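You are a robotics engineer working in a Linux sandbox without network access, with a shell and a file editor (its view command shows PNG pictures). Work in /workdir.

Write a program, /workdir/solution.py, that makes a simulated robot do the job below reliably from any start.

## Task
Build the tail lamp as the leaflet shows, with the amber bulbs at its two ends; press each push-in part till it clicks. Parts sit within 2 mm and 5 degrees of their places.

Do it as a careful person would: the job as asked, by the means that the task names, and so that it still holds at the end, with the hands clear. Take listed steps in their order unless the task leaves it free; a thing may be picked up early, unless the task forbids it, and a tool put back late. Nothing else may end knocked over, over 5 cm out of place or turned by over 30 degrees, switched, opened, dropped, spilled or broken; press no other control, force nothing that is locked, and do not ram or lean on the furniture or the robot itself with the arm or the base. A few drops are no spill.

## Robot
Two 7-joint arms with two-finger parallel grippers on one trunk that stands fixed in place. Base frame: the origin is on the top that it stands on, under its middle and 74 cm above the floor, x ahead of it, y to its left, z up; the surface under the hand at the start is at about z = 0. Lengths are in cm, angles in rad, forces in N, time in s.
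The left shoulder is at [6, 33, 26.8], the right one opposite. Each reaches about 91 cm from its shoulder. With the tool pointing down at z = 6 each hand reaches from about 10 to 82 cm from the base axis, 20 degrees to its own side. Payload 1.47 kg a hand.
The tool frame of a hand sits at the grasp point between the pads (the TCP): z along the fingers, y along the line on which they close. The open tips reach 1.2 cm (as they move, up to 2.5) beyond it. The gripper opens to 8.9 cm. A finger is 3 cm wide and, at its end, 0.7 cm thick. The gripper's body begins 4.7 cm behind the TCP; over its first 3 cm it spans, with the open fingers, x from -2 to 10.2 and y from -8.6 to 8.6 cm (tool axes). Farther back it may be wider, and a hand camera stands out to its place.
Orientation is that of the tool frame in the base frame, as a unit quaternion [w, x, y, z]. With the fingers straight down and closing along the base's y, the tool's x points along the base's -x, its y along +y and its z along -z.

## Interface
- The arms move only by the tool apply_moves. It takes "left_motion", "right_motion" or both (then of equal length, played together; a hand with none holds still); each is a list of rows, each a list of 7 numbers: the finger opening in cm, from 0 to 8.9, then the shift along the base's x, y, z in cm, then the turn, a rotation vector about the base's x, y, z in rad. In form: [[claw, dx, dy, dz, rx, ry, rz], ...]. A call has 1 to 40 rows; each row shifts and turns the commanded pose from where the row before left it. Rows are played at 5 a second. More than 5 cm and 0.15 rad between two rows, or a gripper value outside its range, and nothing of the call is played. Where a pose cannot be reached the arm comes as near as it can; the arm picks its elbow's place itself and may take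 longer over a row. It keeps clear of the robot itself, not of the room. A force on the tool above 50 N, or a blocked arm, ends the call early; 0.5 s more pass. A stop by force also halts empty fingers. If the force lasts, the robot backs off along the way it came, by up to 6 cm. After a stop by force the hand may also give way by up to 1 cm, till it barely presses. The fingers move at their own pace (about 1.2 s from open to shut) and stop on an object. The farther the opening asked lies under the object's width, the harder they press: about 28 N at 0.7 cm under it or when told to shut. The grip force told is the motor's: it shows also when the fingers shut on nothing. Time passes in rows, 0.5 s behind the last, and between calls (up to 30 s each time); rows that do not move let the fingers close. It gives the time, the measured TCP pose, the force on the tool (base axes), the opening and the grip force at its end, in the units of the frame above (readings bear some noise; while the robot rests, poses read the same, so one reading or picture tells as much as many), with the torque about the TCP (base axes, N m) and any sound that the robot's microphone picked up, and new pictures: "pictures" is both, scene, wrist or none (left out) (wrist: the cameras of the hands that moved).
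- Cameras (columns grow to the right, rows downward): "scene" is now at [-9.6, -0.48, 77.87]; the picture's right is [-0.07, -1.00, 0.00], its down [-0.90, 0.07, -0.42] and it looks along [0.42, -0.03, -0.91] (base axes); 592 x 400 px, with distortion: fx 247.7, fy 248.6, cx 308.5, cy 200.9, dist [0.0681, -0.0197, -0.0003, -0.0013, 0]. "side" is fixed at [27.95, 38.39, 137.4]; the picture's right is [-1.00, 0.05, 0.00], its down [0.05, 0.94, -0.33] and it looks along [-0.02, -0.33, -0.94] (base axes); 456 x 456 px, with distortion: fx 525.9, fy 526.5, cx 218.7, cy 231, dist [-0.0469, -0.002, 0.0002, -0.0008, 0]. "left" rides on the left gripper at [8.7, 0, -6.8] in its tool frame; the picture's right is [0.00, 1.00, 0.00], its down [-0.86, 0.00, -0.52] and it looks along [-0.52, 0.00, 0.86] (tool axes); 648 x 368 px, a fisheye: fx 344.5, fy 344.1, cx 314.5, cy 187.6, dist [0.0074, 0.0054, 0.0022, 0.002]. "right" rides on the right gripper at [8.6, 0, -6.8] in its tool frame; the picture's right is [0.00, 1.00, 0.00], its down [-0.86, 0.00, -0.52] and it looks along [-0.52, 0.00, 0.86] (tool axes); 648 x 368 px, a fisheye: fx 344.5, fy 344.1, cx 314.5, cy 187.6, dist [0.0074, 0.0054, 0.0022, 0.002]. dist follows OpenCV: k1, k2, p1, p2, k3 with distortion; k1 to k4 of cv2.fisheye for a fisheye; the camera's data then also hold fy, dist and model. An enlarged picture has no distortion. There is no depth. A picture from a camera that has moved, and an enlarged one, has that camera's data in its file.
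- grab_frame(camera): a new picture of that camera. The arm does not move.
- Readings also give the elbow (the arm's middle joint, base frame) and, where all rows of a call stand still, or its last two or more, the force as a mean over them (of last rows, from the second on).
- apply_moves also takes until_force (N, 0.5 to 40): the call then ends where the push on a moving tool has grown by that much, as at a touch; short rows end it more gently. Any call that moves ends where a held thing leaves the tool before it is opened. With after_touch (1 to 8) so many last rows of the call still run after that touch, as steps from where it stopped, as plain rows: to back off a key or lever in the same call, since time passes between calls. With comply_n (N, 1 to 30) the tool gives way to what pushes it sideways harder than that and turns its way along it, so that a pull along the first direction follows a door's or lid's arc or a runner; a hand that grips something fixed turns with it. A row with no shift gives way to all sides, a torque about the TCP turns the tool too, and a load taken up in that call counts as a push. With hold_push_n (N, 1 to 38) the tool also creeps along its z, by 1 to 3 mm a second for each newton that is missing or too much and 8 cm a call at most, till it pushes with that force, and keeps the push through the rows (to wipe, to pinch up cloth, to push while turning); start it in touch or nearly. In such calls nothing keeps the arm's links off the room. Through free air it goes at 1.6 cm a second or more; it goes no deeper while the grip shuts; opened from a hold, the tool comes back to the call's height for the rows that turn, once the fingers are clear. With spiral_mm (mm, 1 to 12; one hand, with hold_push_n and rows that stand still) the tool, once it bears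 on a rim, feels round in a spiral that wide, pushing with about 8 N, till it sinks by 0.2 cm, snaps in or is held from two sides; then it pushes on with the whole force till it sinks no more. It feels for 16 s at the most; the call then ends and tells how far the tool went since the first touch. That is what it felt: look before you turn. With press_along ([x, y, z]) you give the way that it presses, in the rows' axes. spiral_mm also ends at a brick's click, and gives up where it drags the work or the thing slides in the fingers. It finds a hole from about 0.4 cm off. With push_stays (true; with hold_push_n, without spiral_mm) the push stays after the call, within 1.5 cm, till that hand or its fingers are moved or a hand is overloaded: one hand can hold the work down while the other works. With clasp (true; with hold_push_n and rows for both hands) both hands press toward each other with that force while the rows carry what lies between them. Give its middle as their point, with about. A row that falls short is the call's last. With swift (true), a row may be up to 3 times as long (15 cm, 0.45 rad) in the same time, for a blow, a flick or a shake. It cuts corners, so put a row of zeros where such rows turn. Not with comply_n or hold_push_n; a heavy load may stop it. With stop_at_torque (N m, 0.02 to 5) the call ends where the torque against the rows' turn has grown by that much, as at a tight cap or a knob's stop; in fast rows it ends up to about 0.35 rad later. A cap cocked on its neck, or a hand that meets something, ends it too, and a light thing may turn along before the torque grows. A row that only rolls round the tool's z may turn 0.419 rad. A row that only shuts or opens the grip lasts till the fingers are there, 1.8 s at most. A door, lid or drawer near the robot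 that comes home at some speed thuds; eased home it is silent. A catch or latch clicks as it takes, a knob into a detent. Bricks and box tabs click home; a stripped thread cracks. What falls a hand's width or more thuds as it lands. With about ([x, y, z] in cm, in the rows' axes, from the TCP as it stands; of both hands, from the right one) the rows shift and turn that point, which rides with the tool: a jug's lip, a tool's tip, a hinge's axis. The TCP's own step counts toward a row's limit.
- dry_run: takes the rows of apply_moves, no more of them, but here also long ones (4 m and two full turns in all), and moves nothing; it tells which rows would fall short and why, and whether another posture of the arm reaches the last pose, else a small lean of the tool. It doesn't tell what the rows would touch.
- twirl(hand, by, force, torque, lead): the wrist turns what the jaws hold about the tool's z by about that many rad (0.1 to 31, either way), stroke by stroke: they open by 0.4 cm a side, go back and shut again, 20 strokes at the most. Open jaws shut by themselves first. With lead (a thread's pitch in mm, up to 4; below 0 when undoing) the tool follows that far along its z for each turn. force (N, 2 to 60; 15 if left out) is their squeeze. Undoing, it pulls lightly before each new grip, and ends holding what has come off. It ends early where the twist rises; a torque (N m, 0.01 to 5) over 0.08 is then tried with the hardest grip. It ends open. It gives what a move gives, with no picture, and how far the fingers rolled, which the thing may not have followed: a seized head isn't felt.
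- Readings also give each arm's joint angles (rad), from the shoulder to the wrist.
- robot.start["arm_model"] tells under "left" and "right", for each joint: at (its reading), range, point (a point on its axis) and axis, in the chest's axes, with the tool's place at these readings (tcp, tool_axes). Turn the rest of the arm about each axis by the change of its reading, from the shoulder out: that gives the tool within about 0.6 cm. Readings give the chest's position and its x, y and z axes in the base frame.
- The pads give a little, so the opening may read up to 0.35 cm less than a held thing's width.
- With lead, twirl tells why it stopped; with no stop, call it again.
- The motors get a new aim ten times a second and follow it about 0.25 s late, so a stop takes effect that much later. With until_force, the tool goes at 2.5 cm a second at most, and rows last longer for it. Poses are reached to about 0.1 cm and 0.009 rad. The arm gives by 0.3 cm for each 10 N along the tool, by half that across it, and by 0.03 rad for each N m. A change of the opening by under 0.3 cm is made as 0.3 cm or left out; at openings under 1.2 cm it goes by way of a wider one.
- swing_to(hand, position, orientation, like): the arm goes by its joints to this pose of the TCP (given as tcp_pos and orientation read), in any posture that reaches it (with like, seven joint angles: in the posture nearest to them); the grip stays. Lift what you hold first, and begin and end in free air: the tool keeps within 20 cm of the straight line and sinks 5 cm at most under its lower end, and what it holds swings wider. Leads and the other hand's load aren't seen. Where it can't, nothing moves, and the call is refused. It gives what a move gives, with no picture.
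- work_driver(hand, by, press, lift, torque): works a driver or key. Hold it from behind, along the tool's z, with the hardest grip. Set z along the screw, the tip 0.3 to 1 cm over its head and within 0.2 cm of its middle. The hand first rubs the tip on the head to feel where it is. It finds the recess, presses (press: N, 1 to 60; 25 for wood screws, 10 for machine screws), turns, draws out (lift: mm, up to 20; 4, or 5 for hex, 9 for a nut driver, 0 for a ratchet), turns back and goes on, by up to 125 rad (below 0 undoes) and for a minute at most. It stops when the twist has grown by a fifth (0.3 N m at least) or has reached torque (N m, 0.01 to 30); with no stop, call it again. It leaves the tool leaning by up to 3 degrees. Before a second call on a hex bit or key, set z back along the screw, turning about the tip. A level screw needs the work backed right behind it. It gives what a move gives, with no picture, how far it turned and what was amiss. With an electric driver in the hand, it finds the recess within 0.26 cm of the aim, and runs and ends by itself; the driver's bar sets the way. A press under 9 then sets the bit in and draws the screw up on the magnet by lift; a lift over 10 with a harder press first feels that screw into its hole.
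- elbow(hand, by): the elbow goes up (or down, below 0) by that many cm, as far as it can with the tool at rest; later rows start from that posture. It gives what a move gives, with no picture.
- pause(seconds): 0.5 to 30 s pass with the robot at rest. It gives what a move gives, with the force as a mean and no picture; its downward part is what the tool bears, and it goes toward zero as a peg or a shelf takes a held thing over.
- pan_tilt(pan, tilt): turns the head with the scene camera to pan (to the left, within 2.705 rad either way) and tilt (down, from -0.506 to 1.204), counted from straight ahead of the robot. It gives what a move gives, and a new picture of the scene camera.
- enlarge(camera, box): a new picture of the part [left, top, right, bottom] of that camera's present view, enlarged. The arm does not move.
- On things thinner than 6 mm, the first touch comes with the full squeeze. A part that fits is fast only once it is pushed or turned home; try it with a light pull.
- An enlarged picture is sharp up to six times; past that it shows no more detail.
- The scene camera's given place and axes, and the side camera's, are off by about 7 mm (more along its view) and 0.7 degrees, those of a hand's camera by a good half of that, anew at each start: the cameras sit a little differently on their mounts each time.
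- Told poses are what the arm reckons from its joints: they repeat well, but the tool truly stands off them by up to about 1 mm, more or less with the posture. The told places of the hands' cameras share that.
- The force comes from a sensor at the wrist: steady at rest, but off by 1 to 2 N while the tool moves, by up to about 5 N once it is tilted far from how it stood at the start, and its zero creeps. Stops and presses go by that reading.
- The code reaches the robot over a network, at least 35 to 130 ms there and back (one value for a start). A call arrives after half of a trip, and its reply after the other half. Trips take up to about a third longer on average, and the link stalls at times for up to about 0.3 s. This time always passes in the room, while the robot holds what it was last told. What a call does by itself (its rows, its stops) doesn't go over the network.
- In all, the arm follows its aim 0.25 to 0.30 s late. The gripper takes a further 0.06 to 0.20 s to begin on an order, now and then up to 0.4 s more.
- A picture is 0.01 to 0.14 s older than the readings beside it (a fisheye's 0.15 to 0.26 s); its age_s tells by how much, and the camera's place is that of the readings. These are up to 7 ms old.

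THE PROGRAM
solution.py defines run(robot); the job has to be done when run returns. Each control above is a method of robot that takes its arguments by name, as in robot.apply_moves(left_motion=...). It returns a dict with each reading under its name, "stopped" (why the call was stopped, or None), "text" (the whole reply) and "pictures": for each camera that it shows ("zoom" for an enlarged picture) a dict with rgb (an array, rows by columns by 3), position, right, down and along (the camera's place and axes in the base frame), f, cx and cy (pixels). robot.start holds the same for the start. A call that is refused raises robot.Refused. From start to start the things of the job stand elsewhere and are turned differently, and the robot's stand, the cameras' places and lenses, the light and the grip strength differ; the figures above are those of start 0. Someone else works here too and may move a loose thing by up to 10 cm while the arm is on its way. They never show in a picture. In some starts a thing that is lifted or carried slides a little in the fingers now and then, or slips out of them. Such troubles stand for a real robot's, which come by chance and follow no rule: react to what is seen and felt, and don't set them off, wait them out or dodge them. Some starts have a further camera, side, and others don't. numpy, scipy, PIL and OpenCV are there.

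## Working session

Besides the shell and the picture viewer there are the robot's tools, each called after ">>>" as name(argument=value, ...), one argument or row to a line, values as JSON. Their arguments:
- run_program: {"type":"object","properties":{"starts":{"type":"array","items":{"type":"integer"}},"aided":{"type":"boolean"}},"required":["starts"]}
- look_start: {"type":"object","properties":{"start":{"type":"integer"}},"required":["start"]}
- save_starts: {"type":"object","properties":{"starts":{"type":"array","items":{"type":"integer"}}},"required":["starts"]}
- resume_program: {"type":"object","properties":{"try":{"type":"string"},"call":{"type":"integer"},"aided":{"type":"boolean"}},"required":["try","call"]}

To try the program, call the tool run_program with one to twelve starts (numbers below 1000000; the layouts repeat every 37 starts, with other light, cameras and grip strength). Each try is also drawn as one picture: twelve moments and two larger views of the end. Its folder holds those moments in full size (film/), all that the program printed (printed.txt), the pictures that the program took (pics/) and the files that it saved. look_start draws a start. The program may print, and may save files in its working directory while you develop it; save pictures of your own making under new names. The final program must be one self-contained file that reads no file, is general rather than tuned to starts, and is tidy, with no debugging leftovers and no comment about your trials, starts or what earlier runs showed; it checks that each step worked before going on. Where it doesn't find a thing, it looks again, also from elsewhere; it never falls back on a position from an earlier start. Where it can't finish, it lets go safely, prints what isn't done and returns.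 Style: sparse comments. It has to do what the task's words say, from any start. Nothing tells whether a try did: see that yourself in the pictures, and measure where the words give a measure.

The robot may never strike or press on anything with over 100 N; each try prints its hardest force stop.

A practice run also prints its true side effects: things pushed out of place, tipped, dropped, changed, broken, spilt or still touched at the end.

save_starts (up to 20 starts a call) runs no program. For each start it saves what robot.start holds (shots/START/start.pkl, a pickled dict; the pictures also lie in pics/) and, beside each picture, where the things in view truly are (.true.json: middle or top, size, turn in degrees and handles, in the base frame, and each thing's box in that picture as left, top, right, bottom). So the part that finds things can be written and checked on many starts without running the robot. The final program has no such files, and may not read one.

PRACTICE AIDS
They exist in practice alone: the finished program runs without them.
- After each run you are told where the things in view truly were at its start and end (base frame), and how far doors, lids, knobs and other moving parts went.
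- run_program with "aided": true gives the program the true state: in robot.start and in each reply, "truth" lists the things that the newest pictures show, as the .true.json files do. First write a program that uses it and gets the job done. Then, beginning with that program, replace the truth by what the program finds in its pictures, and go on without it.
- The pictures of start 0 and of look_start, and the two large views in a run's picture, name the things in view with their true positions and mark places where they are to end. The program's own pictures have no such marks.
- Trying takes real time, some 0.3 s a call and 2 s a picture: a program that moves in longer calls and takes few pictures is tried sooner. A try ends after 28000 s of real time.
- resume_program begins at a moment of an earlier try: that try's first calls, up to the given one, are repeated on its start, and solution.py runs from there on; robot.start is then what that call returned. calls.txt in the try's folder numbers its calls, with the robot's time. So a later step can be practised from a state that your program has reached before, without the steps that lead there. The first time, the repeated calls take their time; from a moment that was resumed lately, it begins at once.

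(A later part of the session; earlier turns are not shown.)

```bash
cd /workdir && wc -l src/*.py && cat mk.sh && cat src/g_cell.py src/h_job.py
```

```text
   170 src/a_geom.py
   104 src/b_kin.py
    55 src/c_cues.py
   155 src/c_view.py
   179 src/d_find.py
   154 src/d_lamp.py
   126 src/d_parts.py
   257 src/e_arm.py
   294 src/f_plan.py
   208 src/g_cell.py
   335 src/h_job.py
  2037 total
#!/bin/sh
# mk.sh [final]: builds solution.py from src (with the trace unless final)
cd /workdir
if [ "$1" = final ]; then cat src/a_geom.py src/b_kin.py src/c_cues.py src/c_view.py src/d_lamp.py src/d_parts.py src/d_find.py src/e_arm.py src/f_plan.py src/g_cell.py src/h_job.py > solution.py
else (echo "import os; os.environ['OMP_NUM_THREADS'] = os.environ['OPENBLAS_NUM_THREADS'] = '1'"; cat src/a_geom.py src/b_kin.py src/c_cues.py src/c_view.py src/d_lamp.py src/d_parts.py src/d_find.py src/e_arm.py src/f_plan.py src/g_cell.py src/h_job.py dev/trace.py $2) > solution.py; fi
python -c "import solution" && wc -l solution.py


# ---------------------------------------------------------------- looking

ZONES = {"left": np.array([33.0, 31, 1]), "right": np.array([33.0, -29, 1])}
ELSEWHERE = [np.array([x, y, 1.0]) for y in (0, 16, -16, 44, -42) for x in (22, 46)]


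def spread(side, stands, target):
    """How far apart the directions lie from which the hand's camera sees the target in these postures."""
    if len(stands) < 2:
        return 0
    origins, axes = links(side, np.array(stands))
    ways = unit(origins[:, 3] + axes[:, 3] @ CAMERA[:3, 3] - target)
    return np.linalg.svd(ways - ways.mean(0))[1][:2].sum() / 2


class Cell:
    """The robot, and what it knows of the table."""

    def __init__(self, robot):
        self.robot, self.state = robot, robot.start
        self.room, self.random = Room(), np.random.default_rng(0)
        self.arms = {side: Arm(self, side) for side in SHOULDER}
        self.housing, self.fixtures = pose(), []
        self.loose, self.fitted, self.phantoms, self.doubtful = [], [], [], []
        self.relief, self.fixed = np.zeros(CELLS, np.float32), np.zeros(CELLS, np.float32)
        self.dropped, self.sounds = {}, []

    def call(self, name, **arguments):
        self.state = {**self.state, "heard": None, "stopped": None, **getattr(self.robot, name)(**arguments)}
        self.sounds += re.findall("snap|click|pop", str(self.state["heard"]))
        for arm in self.arms.values():
            if arm.part and (arm.width < (arm.claw + arm.span) / 2 - 0.05 or not arm.squeezing):
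                kind, arm.part = arm.part.kind, None
                self.dropped[kind] = arm.tool[:3, 3] * (1, 1, 0) + Z
                raise Trouble(f"the {kind.name} slipped out", self.dropped[kind])
        return self.state

    @property
    def parts(self):
        return self.loose + [Part(p.kind, self.housing @ p.pose) for p in self.fitted]

    @property
    def floor(self):
        """The height over which the hands may travel."""
        return 0.7 + max([6.0] + [p.top for p in self.parts])

    def skyline(self, places, sizes):
        """The height of what stands under balls of these sizes."""
        heights = np.full(places.shape[:-1], 4.3)
        for part in self.parts:
            if part.top > 4:
                near = norm((places - part.middle)[..., :2]) < sizes + part.kind.shape.radius
                heights = np.maximum(heights, near * (part.top + 0.3))
        return heights

    def terrain(self, *without):
        things = [(HOUSING, self.housing)] + [p.thing for p in self.parts + self.doubtful if p not in without]
        return Terrain(stamp(np.maximum(self.relief, self.fixed), things))

    @staticmethod
    def use(arm):
        arm.other.park()
        return arm

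    def picture(self, arm, target, radius):
        lens = self.robot.start["pictures"][arm.side]
        seen = move(inv(arm.tool @ CAMERA @ arm.mount), target)
        size = np.array(lens["rgb"].shape[1::-1])
        half = np.clip(lens["f"] * radius / norm(seen), size[1] / 12, size[1] / 2)
        middle = np.array([lens["cx"], lens["cy"]]) + lens["f"] * np.arctan2(norm(seen[:2]), seen[2]) * unit(seen[:2])
        middle = np.clip(middle, half, size - half)
        picture = self.call("enlarge", camera=arm.side, box=np.r_[middle - half, middle + half].tolist())["pictures"]["zoom"]
        arm.offset = arm.offset + picture["position"] - (arm.tool @ CAMERA)[:3, 3]
        fingers = (finger_shape(arm.width), arm.tool)
        return View(picture, arm.mount, arm.white).without([fingers], 0.1 if arm.mount[0, 3] else 0.8).without(self.fixtures, 0.3)

    def arms_for(self, place, side="left"):
        """Both arms, the one on that side of the table first."""
        arm = self.arms[side if abs(place[1]) < 12 else "left" if place[1] > 0 else "right"]
        return arm, arm.other

    def look_round(self, arms, target, distance, count, radius, slant=0.0, without=()):
        """Pictures of a place from several sides, and which of these arms took them."""
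        terrain, options = self.terrain(*without), []
        for arm in arms:
            options.append((arm, Planner(arm, terrain).viewpoints(target, distance, count, slant=slant)))
            if spread(arm.side, options[-1][1], target) > 0.42:
                break
        arm, stands = max(options, key=lambda o: spread(o[0].side, o[1], target))
        self.use(arm).rise()
        if not arm.part:
            arm.grip(OPEN)
        views = []
        for q in stands:
            try:
                arm.swing(q)
            except NoWay:
                continue
            self.call("pause", seconds=0.5)
            views.append(self.picture(arm, target, radius))
        if len(views) < 2:
            raise Trouble("there is no good view of a place")
        return arm, views

    def get_bearings(self):
        """Finds the room and the housing from the head, then sets each hand's camera right against the housing."""
        for arm in sorted(self.arms.values(), key=lambda a: -a.tool[1, 3] * SHOULDER[a.side][1]):
            arm.park()
        lens = self.robot.start["pictures"]["scene"]
        middle = View(lens).project(np.array([36.0, 0, 0]))
        size = np.array(lens["rgb"].shape[1::-1])
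        boxes = (np.r_[0, 0, size], np.r_[middle - 0.22 * size, middle + 0.22 * size].clip(0, np.r_[size, size]))
        pictures = [self.call("enlarge", camera="scene", box=box.tolist())["pictures"]["zoom"] for box in boxes]
        whole, near = (View(picture, white=balance([View(pictures[1])])) for picture in pictures)
        measure_room(self.room, whole, near)
        rough = self.housing = spot_housing(near, (33, 0), (17, 17), np.arange(0, TAU, 0.04))
        if rough is None:
            raise Trouble("the housing is not in sight")
        for arm in (self.arms["right"], self.arms["left"]):
            arm.mount, arm.white = np.eye(4), np.zeros(3)
            _, views = self.look_round([arm], move(self.housing, 3 * Z), 29, 4, 99)
            found = calibrate(views, self.housing)
            if found is None:
                raise Trouble("the housing is not where it was")
            arm.white, (arm.mount, self.housing) = balance(views), found
        dx, dy = self.housing[:2, 3] - rough[:2, 3]
        self.room.right, self.room.back = self.room.right + dy, self.room.back + dx
        self.room.leaflet = shifted(self.room.leaflet, (dx - 0.3, dy, 0))
        self.fixtures = fixtures(self.room)
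        stamp(self.fixed, self.fixtures)

    def missing(self, kind):
        return len(kind.seats) - sum(p.kind is kind for p in self.parts) - sum(a.part.kind is kind for a in self.arms.values() if a.part)

    def free_places(self, places, kind, known):
        room = self.room
        return [p for p in places if room.gap(p + Z, 0) > 0.5 and gap_to_robot(p, 0.2) > 0 and p[1] < room.left - 1
                and not any(o.kind is kind and norm(o.middle - p) < 1.5 for o in self.phantoms)
                and not any(s.depth(move(inv(o.pose), p[None]))[0] > -0.2 for o in known for s in o.kind.shape.solids)]

    def survey(self, middle, distance, kinds=LEAFLET_ORDER, over_housing=False):
        """Looks at a stretch of the table: forgets the parts that have gone from it, and finds those that are missing."""
        _, views = self.look_round(self.arms_for(middle), middle, distance, 4, 99)
        bare = [view.without([(HOUSING, self.housing)], 0.3) for view in views]
        for part in list(self.loose):
            if sum(view.sees(view.project(part.middle)) for view in bare) > 2 and settle(bare, part.kind, part.pose, False).score < 0.25:
                self.loose.remove(part)
        half = 0.63 * distance
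        for kind in PLAINEST_FIRST:
            n, seen, known = self.missing(kind), views if over_housing else bare, self.parts
            if n > 0 and kind in kinds:
                places = blobs(seen, kind, middle[:2], (half, half), n + 25, 9.0 if over_housing else 4.4)
                found = find(seen, kind, self.free_places(places, kind, known)[:n + 7], known)
                self.loose += [part for part in found[:n] if part.score > 0.2]
                self.doubtful += [part for part in found[n:] if part.score > 0.22 and not over_housing]
        self.doubtful = [part for part in self.doubtful if not any(part.overlaps(other) for other in self.parts)]
        carve(self.relief, [view.without([p.thing for p in self.parts], 0.1) for view in bare], middle, half)

    def search(self, kind):
        """Looks for a part that is missing, first where it was dropped or belongs."""
        first, wanted = self.dropped.pop(kind, ZONES[kind.side]), self.missing(kind)
        places = [(first, 30), (ZONES[kind.side], 40)] + [(p, 32) for p in sorted(ELSEWHERE, key=lambda p: norm(p - first))]
        while self.missing(kind) >= max(wanted, 1):
            if not places:
                self.phantoms.clear()
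                raise Trouble(f"a {kind.name} is not in sight")
            middle, distance = places.pop(0)
            self.survey(middle, distance, over_housing=norm(middle - self.housing[:3, 3]) < 26)

    def inspect(self, part):
        """Measures a part, and what stands round it, from close by."""
        kind, place = part.kind, part.middle
        radius = kind.shape.radius + 4
        arm, views = self.look_round(self.arms_for(place, kind.side), place, 15 + radius, 3, radius, 0.4 * (kind is RELAY), [part])
        others = [p for p in self.parts if p is not part]
        found = find(views, kind, [place], [p for p in others if p.kind is kind or p in self.loose], [part.pose])
        if not found or found[0].score < 0.3:
            places = blobs(views, kind, place[:2], (5, 5), 3, place[2] + 2)
            found = sorted(found + find(views, kind, self.free_places(places, kind, others), others), key=lambda p: -p.score)
        if not found or found[0].score < 0.22:
            self.loose.remove(part)
            self.phantoms.append(part)
            raise Trouble(f"the {kind.name} is not where it was", place)
        part.pose = found[0].pose
        if kind.marks:
            stances = [part] + [settle(views, kind, part.pose @ flip) for flip in kind.flips]
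            part.pose = max(stances, key=lambda stance: best_twin(views, stance)).pose
        for other in self.loose:
            if other is not part and norm(other.middle - part.middle) < radius:
                again = settle(views, other.kind, other.pose, False)
                other.pose = again.pose if again.score > 0.45 else other.pose
        self.doubtful = [p for p in self.doubtful if norm(p.middle - place) > radius + p.kind.shape.radius
                         or not p.overlaps(part) and settle(views, p.kind, p.pose, False).score > 0.4]
        things = [(HOUSING, self.housing)] + [p.thing for p in self.parts]
        carve(self.relief, [view.without(things, 0.08) for view in views], part.middle, radius)
        return arm, views

    def refind_housing(self, arm):
        _, views = self.look_round([arm], move(self.housing, 2 * Z), 36, 3, 99)
        if arm.part:
            views = [view.without([(arm.part.kind.shape, view.told @ inv(CAMERA) @ arm.part.pose)], 0.3) for view in views]
        starts = [self.housing] + [spot_plate(view, self.housing)[1] for view in views]
        T, score = max((refit_housing(views, T, 3 * Z) for T in starts), key=lambda f: f[1])
        if score < 0.2:
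            raise Trouble("the housing is not in sight")
        self.housing = flat_on_table(T)


# ---------------------------------------------------------------- the job

ALL_ROUND = np.radians(np.arange(-180, 180, 10))
TAPS = [(s * x, y) for x, ys in ((0.16, [0]), (0.08, [0.14, -0.14]), (0.32, [0]), (0.24, [0.14, -0.14])) for y in ys for s in (1, -1)]


class Job(Cell):
    @staticmethod
    def choose(arm, terrain, planning):
        """The arm to use and its plan. The other arm is asked only if this one has no good plan, or has had trouble."""
        plans = []
        for hand in (arm, arm.other):
            plan = planning(Planner(hand, terrain))
            if plan:
                plans.append((plan[0], hand, plan[1:]))
                if plan[0] < 5 and not arm.shunned:
                    break
        return min(plans, key=lambda p: p[0], default=(0, arm, None))[1:]

    def pick(self, arm, part, grasp, width):
        kind, T = part.kind, part.pose @ grasp
        self.use(arm).rise()
        arm.grip(width + 0.7)
        way = way_out(T)
        slow = max((move(part.pose, kind.shape.corners) @ way).max() - (move(T, arm.tips) @ way).min(), 0) + 0.6
        arm.hover(T, way, slow)
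        if arm.descend(T, slow, way) > 0.35:
            raise Trouble(f"the fingers met something beside the {kind.name}", part.middle)
        arm.grip(max(width - kind.squeeze, 0))
        if not width - 0.45 < arm.width < width + 0.3 or not arm.squeezing:
            arm.grip(max(width, arm.width) + 0.7)
            raise Trouble(f"the fingers missed the {kind.name}", part.middle)
        self.loose.remove(part)
        held = inv(arm.tool) @ part.pose
        held[1, 3] -= move(held, Z * (kind.low + kind.top) / 2)[1]
        arm.part, arm.span = Part(kind, held, 0.7), arm.width
        arm.rise()

    def study_hold(self, arm):
        """Measures how the part sits in the fingers, against the bare table."""
        arm.rise()
        terrain, part = self.terrain(), arm.part
        aim, radius = unit(move(inv(CAMERA), part.middle)), part.kind.shape.radius
        between = (arm.tool[:3, 3] + self.housing[:3, 3]) / 2
        for spot in terrain.spots(self.room, arm.side, between, min(1.5 * radius + 1, 6), 4):
            stands = Planner(arm, terrain).viewpoints(spot, 22, 1, aim)
            if stands:
                arm.swing(stands[0])
                break
        self.call("pause", seconds=0.5)
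        found = find_held(self.picture(arm, move(arm.tool, part.middle), radius + 1), arm, True)
        if found.score < 0.2:
            raise Trouble(f"the {part.kind.name} is not seen in the fingers")
        arm.part = found
        if hold_depth(found, arm.span) < 0.05:
            raise Trouble(f"the {part.kind.name} has slid to the fingertips")

    def set_down(self, arm, T):
        arm.hover(T)
        arm.descend(shifted(T, -0.6 * Z), 1.6)
        self.loose.append(arm.release(1.0))
        arm.rise()

    def stagings(self, arm, terrain, kind, slopes):
        """Ways in which a part may lie on open stretches of the table, with its top toward the arm first."""
        near = arm.tool[:3, 3] if arm.part else (ZONES[arm.side] + move(self.housing, Z)) / 2
        for slope in slopes:
            for spot in terrain.spots(self.room, arm.side, near, kind.shape.radius + 2.5, 4):
                ends = resting(kind, spot, slope)
                toward = ends[:, :3, 2] @ unit((SHOULDER[arm.side] - spot) * (1, 1, 0))
                yield from np.array_split(ends[np.argsort(-toward)], 3 if slope else 1)

    def put_aside(self, arm):
        """Lays the held part on the bare table, as nearly as it rests by itself."""
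        part, terrain = arm.part, self.terrain()
        level = pose(R=turn(Z * (part.yaw if part.kind.round else np.round(part.yaw * 4 / TAU) * TAU / 4)))
        planner = Planner(arm, terrain)
        for raised in (0, 0.5):
            for ends in self.stagings(arm, terrain, part.kind, part.kind.rests + (0, 0.5, 1.0, 1.5, 2.2, np.pi)):
                tools = pose(Z * raised) @ ends @ level @ inv(part.pose)
                plan = planner.place(tools, arm.span)
                if plan:
                    self.set_down(arm, tools[plan[1]])
                    return
        raise Trouble(f"there is no room to put the {part.kind.name} down")

    def restage(self, arm, part, seat=None):
        """Moves a part to where it can be taken for its seat, or at least stands it up further; tells whether there is a way."""
        kind = part.kind
        slopes = [s for s in (*kind.rests, np.pi) if -0.35 < tilt(part.pose) - s < 1.8] or kind.rests[:1]

        def leads_on(planner, staged):
            steeper = [s for s in kind.rests if 0.1 < tilt(staged.pose) - s < 1.8]
            return (planner.direct(staged, self.housing @ seat)
                    or any(planner.carry(staged, resting(kind, staged.middle * (1, 1, 0), s), ALL_ROUND) for s in steeper))

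        def staging(planner):
            plans = []
            for ends in self.stagings(planner.arm, planner.terrain, kind, slopes):
                plan = planner.carry(part, ends, ALL_ROUND)
                if plan:
                    useful = seat is None or leads_on(planner, Part(kind, plan[3]))
                    plans.append((plan[0] + 2 * tilt(plan[3]) + (0 if useful else self.random.uniform(20, 25)), *plan[1:]))
                    if len(plans) > 7 or sum(p[0] < 20 for p in plans) > 2:
                        break
            return min(plans, key=lambda p: p[0], default=None)

        arm, plan = self.choose(arm, self.terrain(part), staging)
        if plan:
            grasp, width, end = plan
            self.pick(arm, part, grasp, width)
            self.set_down(arm, end @ grasp)
            self.loose[-1].tries = part.tries
        return bool(plan)

    def shove(self, arm, part):
        """Pushes a part into the open with the fingertips; tells whether there is a way."""
        terrain = self.terrain()
        arm, plan = self.choose(arm, self.terrain(part), lambda planner: planner.shove(part, terrain))
        if plan:
            T, push = plan
            self.use(arm).rise()
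            arm.grip(0)
            arm.hover(T)
            if arm.descend(T, part.top + 0.5):
                raise Trouble(f"the fingers met something beside the {part.kind.name}", part.middle)
            arm.rows(steps(T, shifted(T, push), 0.2, 30) + [REST], until_force=5)
            part.pose = shifted(part.pose, unit(push) * max(norm((arm.tool - T)[:3, 3]) - 0.9, 0))
            arm.rise()
        return bool(plan)

    def make_room(self, arm, part):
        """By turns, forgets what was taken to stand round a part, or gets it away from what keeps the fingers from it."""
        def apart(other):
            return norm(other.middle - part.middle) - other.kind.shape.radius - part.kind.shape.radius

        if part.tries % 2:
            reach = part.kind.shape.radius + 2
            patch = patch_of(part.middle[:2] - reach, part.middle[:2] + reach)[0]
            self.relief[patch] = np.minimum(self.relief[patch], TRAY_TOP)
            self.doubtful = [other for other in self.doubtful if apart(other) > 3]
            return
        if self.shove(arm, part):
            return
        for other in sorted((p for p in self.loose if p is not part and apart(p) < 5), key=apart)[:3]:
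            if self.restage(self.inspect(other)[0], other):
                return
        raise Trouble(f"the fingers find no way to the {part.kind.name}")

    def line_up(self, arm, seat, twist):
        """Brings the held part over its seat, by what the camera shows of both.

        Gives the tool's pose with the part home, and whether the fingers have room to go that far."""
        kind, lost = arm.part.kind, False
        for attempt in range(6):
            planner = Planner(arm, self.terrain())
            ends = seat @ (about_z(2, twist) if kind.marks else about_z(24, arm.part.yaw))
            for short in np.array([0, 0.3, 0.55]) * kind.depth:
                tools = pose(Z * short) @ self.housing @ ends @ inv(arm.part.pose)
                plan = planner.place(tools, arm.span)
                if plan:
                    break
            else:
                raise Trouble(f"the {kind.name} cannot be fitted as it is held")
            k = plan[1]
            arm.hover(tools[k])
            self.call("pause", seconds=0.5)
            view = self.picture(arm, (move(self.housing, seat[:3, 3]) + move(arm.tool, arm.part.middle)) / 2, kind.shape.radius + 6)
            if attempt < 2 and find_held(view, arm, False) is not arm.part:
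                self.study_hold(arm)
                continue
            covered = [(kind.shape, arm.tool @ arm.part.pose)] + [p.thing for p in self.parts]
            seen, score = refit_housing([view.without(covered, 0.1)], self.housing, seat[:3, 3])
            if score < 0.25 and not lost:
                self.refind_housing(arm)
                lost = True
                continue
            seen = seen if score > 0.25 else self.housing
            self.housing, T = flat_on_table(seen), seen @ ends[k] @ inv(arm.part.pose)
            error = difference(tools[k], shifted(T, Z * short))
            if norm(error[:3]) < 0.4 and norm(error[3:]) < 0.06:
                return T, not short
        raise Trouble(f"the {kind.name} does not line up with its seat")

    def clicked(self, kind, heard):
        """Whether the part has clicked home since that many sounds were heard. Cups and collars do not click."""
        return kind not in (CUP, COLLAR) and self.sounds[heard:][-1:] == ["snap"]

    @staticmethod
    def tap_in(arm, T, inside):
        """Taps round the seat till a soft part sinks in; a spiral would wring it in the fingers."""
        across = unit(np.cross(T[:3, 1], Z))
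        for x, y in TAPS:
            arm.rows([np.r_[0.35 * Z, 0, 0, 0], REST])
            arm.descend(shifted(T, x * across + y * np.cross(Z, across) - 0.4 * Z), arm.part.kind.depth + 0.6, pace=0.07)
            if arm.tool[2, 3] < inside:
                return

    def insert(self, arm, seat):
        """Sets the held part into its seat and lets go; tells whether it has clicked."""
        kind, heard = arm.part.kind, len(self.sounds)
        for twist in (0, 0.12, -0.12) if kind.round and kind.marks else (0, 0):
            T, roomy = self.line_up(arm, seat, twist)
            inside = T[2, 3] + min(0.5 * kind.depth, 0.45) + (0.05 if kind in (RELAY, GROMMET) else 0.16)
            if not arm.descend(shifted(T, -0.55 * Z), max(kind.depth, 0 if kind.round else 1.8) + 1.05, pace=0.1):
                continue
            if arm.tool[2, 3] > inside and kind is GROMMET:
                self.tap_in(arm, T, inside)
            elif arm.tool[2, 3] > inside:
                arm.push(8, spiral_mm=3)
            if arm.tool[2, 3] < inside and norm((arm.tool - T)[:2, 3]) < 0.45:
                firm = roomy and T[2, 2] < -0.97 and kind not in (CUP, GROMMET, COLLAR)
                arm.push(kind.force if firm else 5, comply_n=2)
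                arm.release()
                self.loose.append(Part(kind, self.housing @ seat))
                arm.rise()
                return self.clicked(kind, heard)
            self.study_hold(arm)
        raise Trouble(f"the {kind.name} does not find its seat")

    def press(self, arm, kind, seat):
        """Presses a part with the shut fingers; tells whether it is home."""
        top, asides, heard = move(self.housing @ seat, Z * kind.height), (0, 0.4, -0.4, 0.8, -0.8), len(self.sounds)
        tools = np.concatenate([pose(top) @ about_z(24) @ pose(R=DOWN) @ pose((x, 0, 0.15 - fingertip(0))) for x in asides])
        for _ in range(3):
            extra = 0.6 * np.repeat(np.square(asides), 24) + 0.1 * norm(tools[:, :3, 0] - arm.tool[:3, 0])
            arm, plan = self.choose(arm, self.terrain(), lambda planner: planner.place(pose(0.35 * Z) @ tools, 0, extra))
            if not plan:
                raise Trouble(f"the fingers find no way to press the {kind.name}")
            T = tools[plan[0]]
            self.use(arm).rise()
            arm.grip(0)
            arm.hover(T)
            touched = arm.descend(shifted(T, -0.5 * Z), kind.depth + 1.6)
            pressed = touched and arm.tool[2, 3] < T[2, 3] + 0.6 * min(kind.depth, 1) + 0.1 and arm.push(kind.force + 2, comply_n=2)
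            over = arm.tool[2, 3] - T[2, 3]
            arm.rise()
            if self.clicked(kind, heard) or pressed or not touched:
                return self.clicked(kind, heard) or abs(over) < 0.3
            arm.shunned.append(T)
        return False

    def sits(self, part, seat, views):
        """Whether the part is in its seat, if not yet home."""
        if norm(part.pose[:3, 3] - move(self.housing, seat[:3, 3])) > 1.5:
            return False
        seen, score = refit_housing([view.without([part.thing], 0.1) for view in views], self.housing, seat[:3, 3])
        off = inv((seen if score > 0.15 else self.housing) @ seat) @ part.pose
        return norm(off[:2, 3]) < 0.3 and off[2, 3] < 0.6 * part.kind.depth and tilt(off) < 0.17

    def work_on(self, kind, seat):
        """One round of work toward filling a seat; tells whether it is filled."""
        if kind in self.dropped or not any(p.kind is kind for p in self.loose):
            self.search(kind)
        place = move(self.housing, seat[:3, 3])
        part = min((p for p in self.loose if p.kind is kind), key=lambda p: (norm(p.middle - place) > 4, p.tries, -p.score))
        part.tries += 1
        arm, views = self.inspect(part)
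        if self.sits(part, seat, views):
            part.pose = self.housing @ seat
            home = kind is CUP or self.press(arm, kind, seat)
        else:
            arm, plan = self.choose(arm, self.terrain(part), lambda planner: planner.direct(part, self.housing @ seat))
            if not plan:
                if not self.restage(arm, part, seat):
                    self.make_room(arm, part)
                return False
            self.pick(arm, part, *plan[:2])
            self.study_hold(arm)
            home = self.insert(arm, seat) or kind is not CUP and self.press(arm, kind, seat)
            part = self.loose[-1]
        if home:
            self.loose.remove(part)
        return home

    def free_hands(self):
        for arm in self.arms.values():
            try:
                arm.rise()
                if arm.part:
                    self.put_aside(arm)
            except Trouble as trouble:
                print(f"Putting a part down: {trouble}.")
                if arm.part:
                    for _ in range(8):
                        if arm.descend(shifted(arm.aim, -3 * Z), 3):
                            break
                    self.loose.append(arm.release())
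                arm.rise()

    def recover(self, trouble):
        """Notes the pose that gave trouble, empties the hands and looks again at what has changed."""
        for arm in self.arms.values():
            arm.shunned, arm.goal = arm.shunned + [arm.goal] * (arm.goal is not None), None
        for _ in range(2):
            try:
                self.free_hands()
                if trouble.place is not None:
                    self.survey(trouble.place, 30)
                return
            except Trouble as further:
                print(f"Recovering: {further}.")

    def persist(self, step, tries):
        for _ in range(tries):
            try:
                if step() is not False:
                    return True
            except Trouble as trouble:
                print(f"Trying again: {trouble}.")
                self.recover(trouble)
        return False

    def build(self):
        """Does the job, and returns what is left of it."""
        todo = [(kind, seat) for kind in LEAFLET_ORDER for seat in kind.seats]
        if not self.persist(self.get_bearings, 3):
            return todo
        for side in ("right", "left"):
            self.persist(lambda: self.survey(ZONES[side], 40, [k for k in LEAFLET_ORDER if k.side == side]), 2)
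        while todo and self.persist(lambda: bool(self.work_on(*todo[0])), 12):
            self.fitted.append(Part(*todo.pop(0)))
            for arm in self.arms.values():
                arm.shunned, arm.goal = [], None
        return todo


def run(robot):
    job = Job(robot)
    left = job.build()
    for arm in job.arms.values():
        job.persist(arm.park, 2)
    print("Not fitted: " + ", ".join(kind.name for kind, _ in left) + "." if left else "The tail lamp is built.")
```

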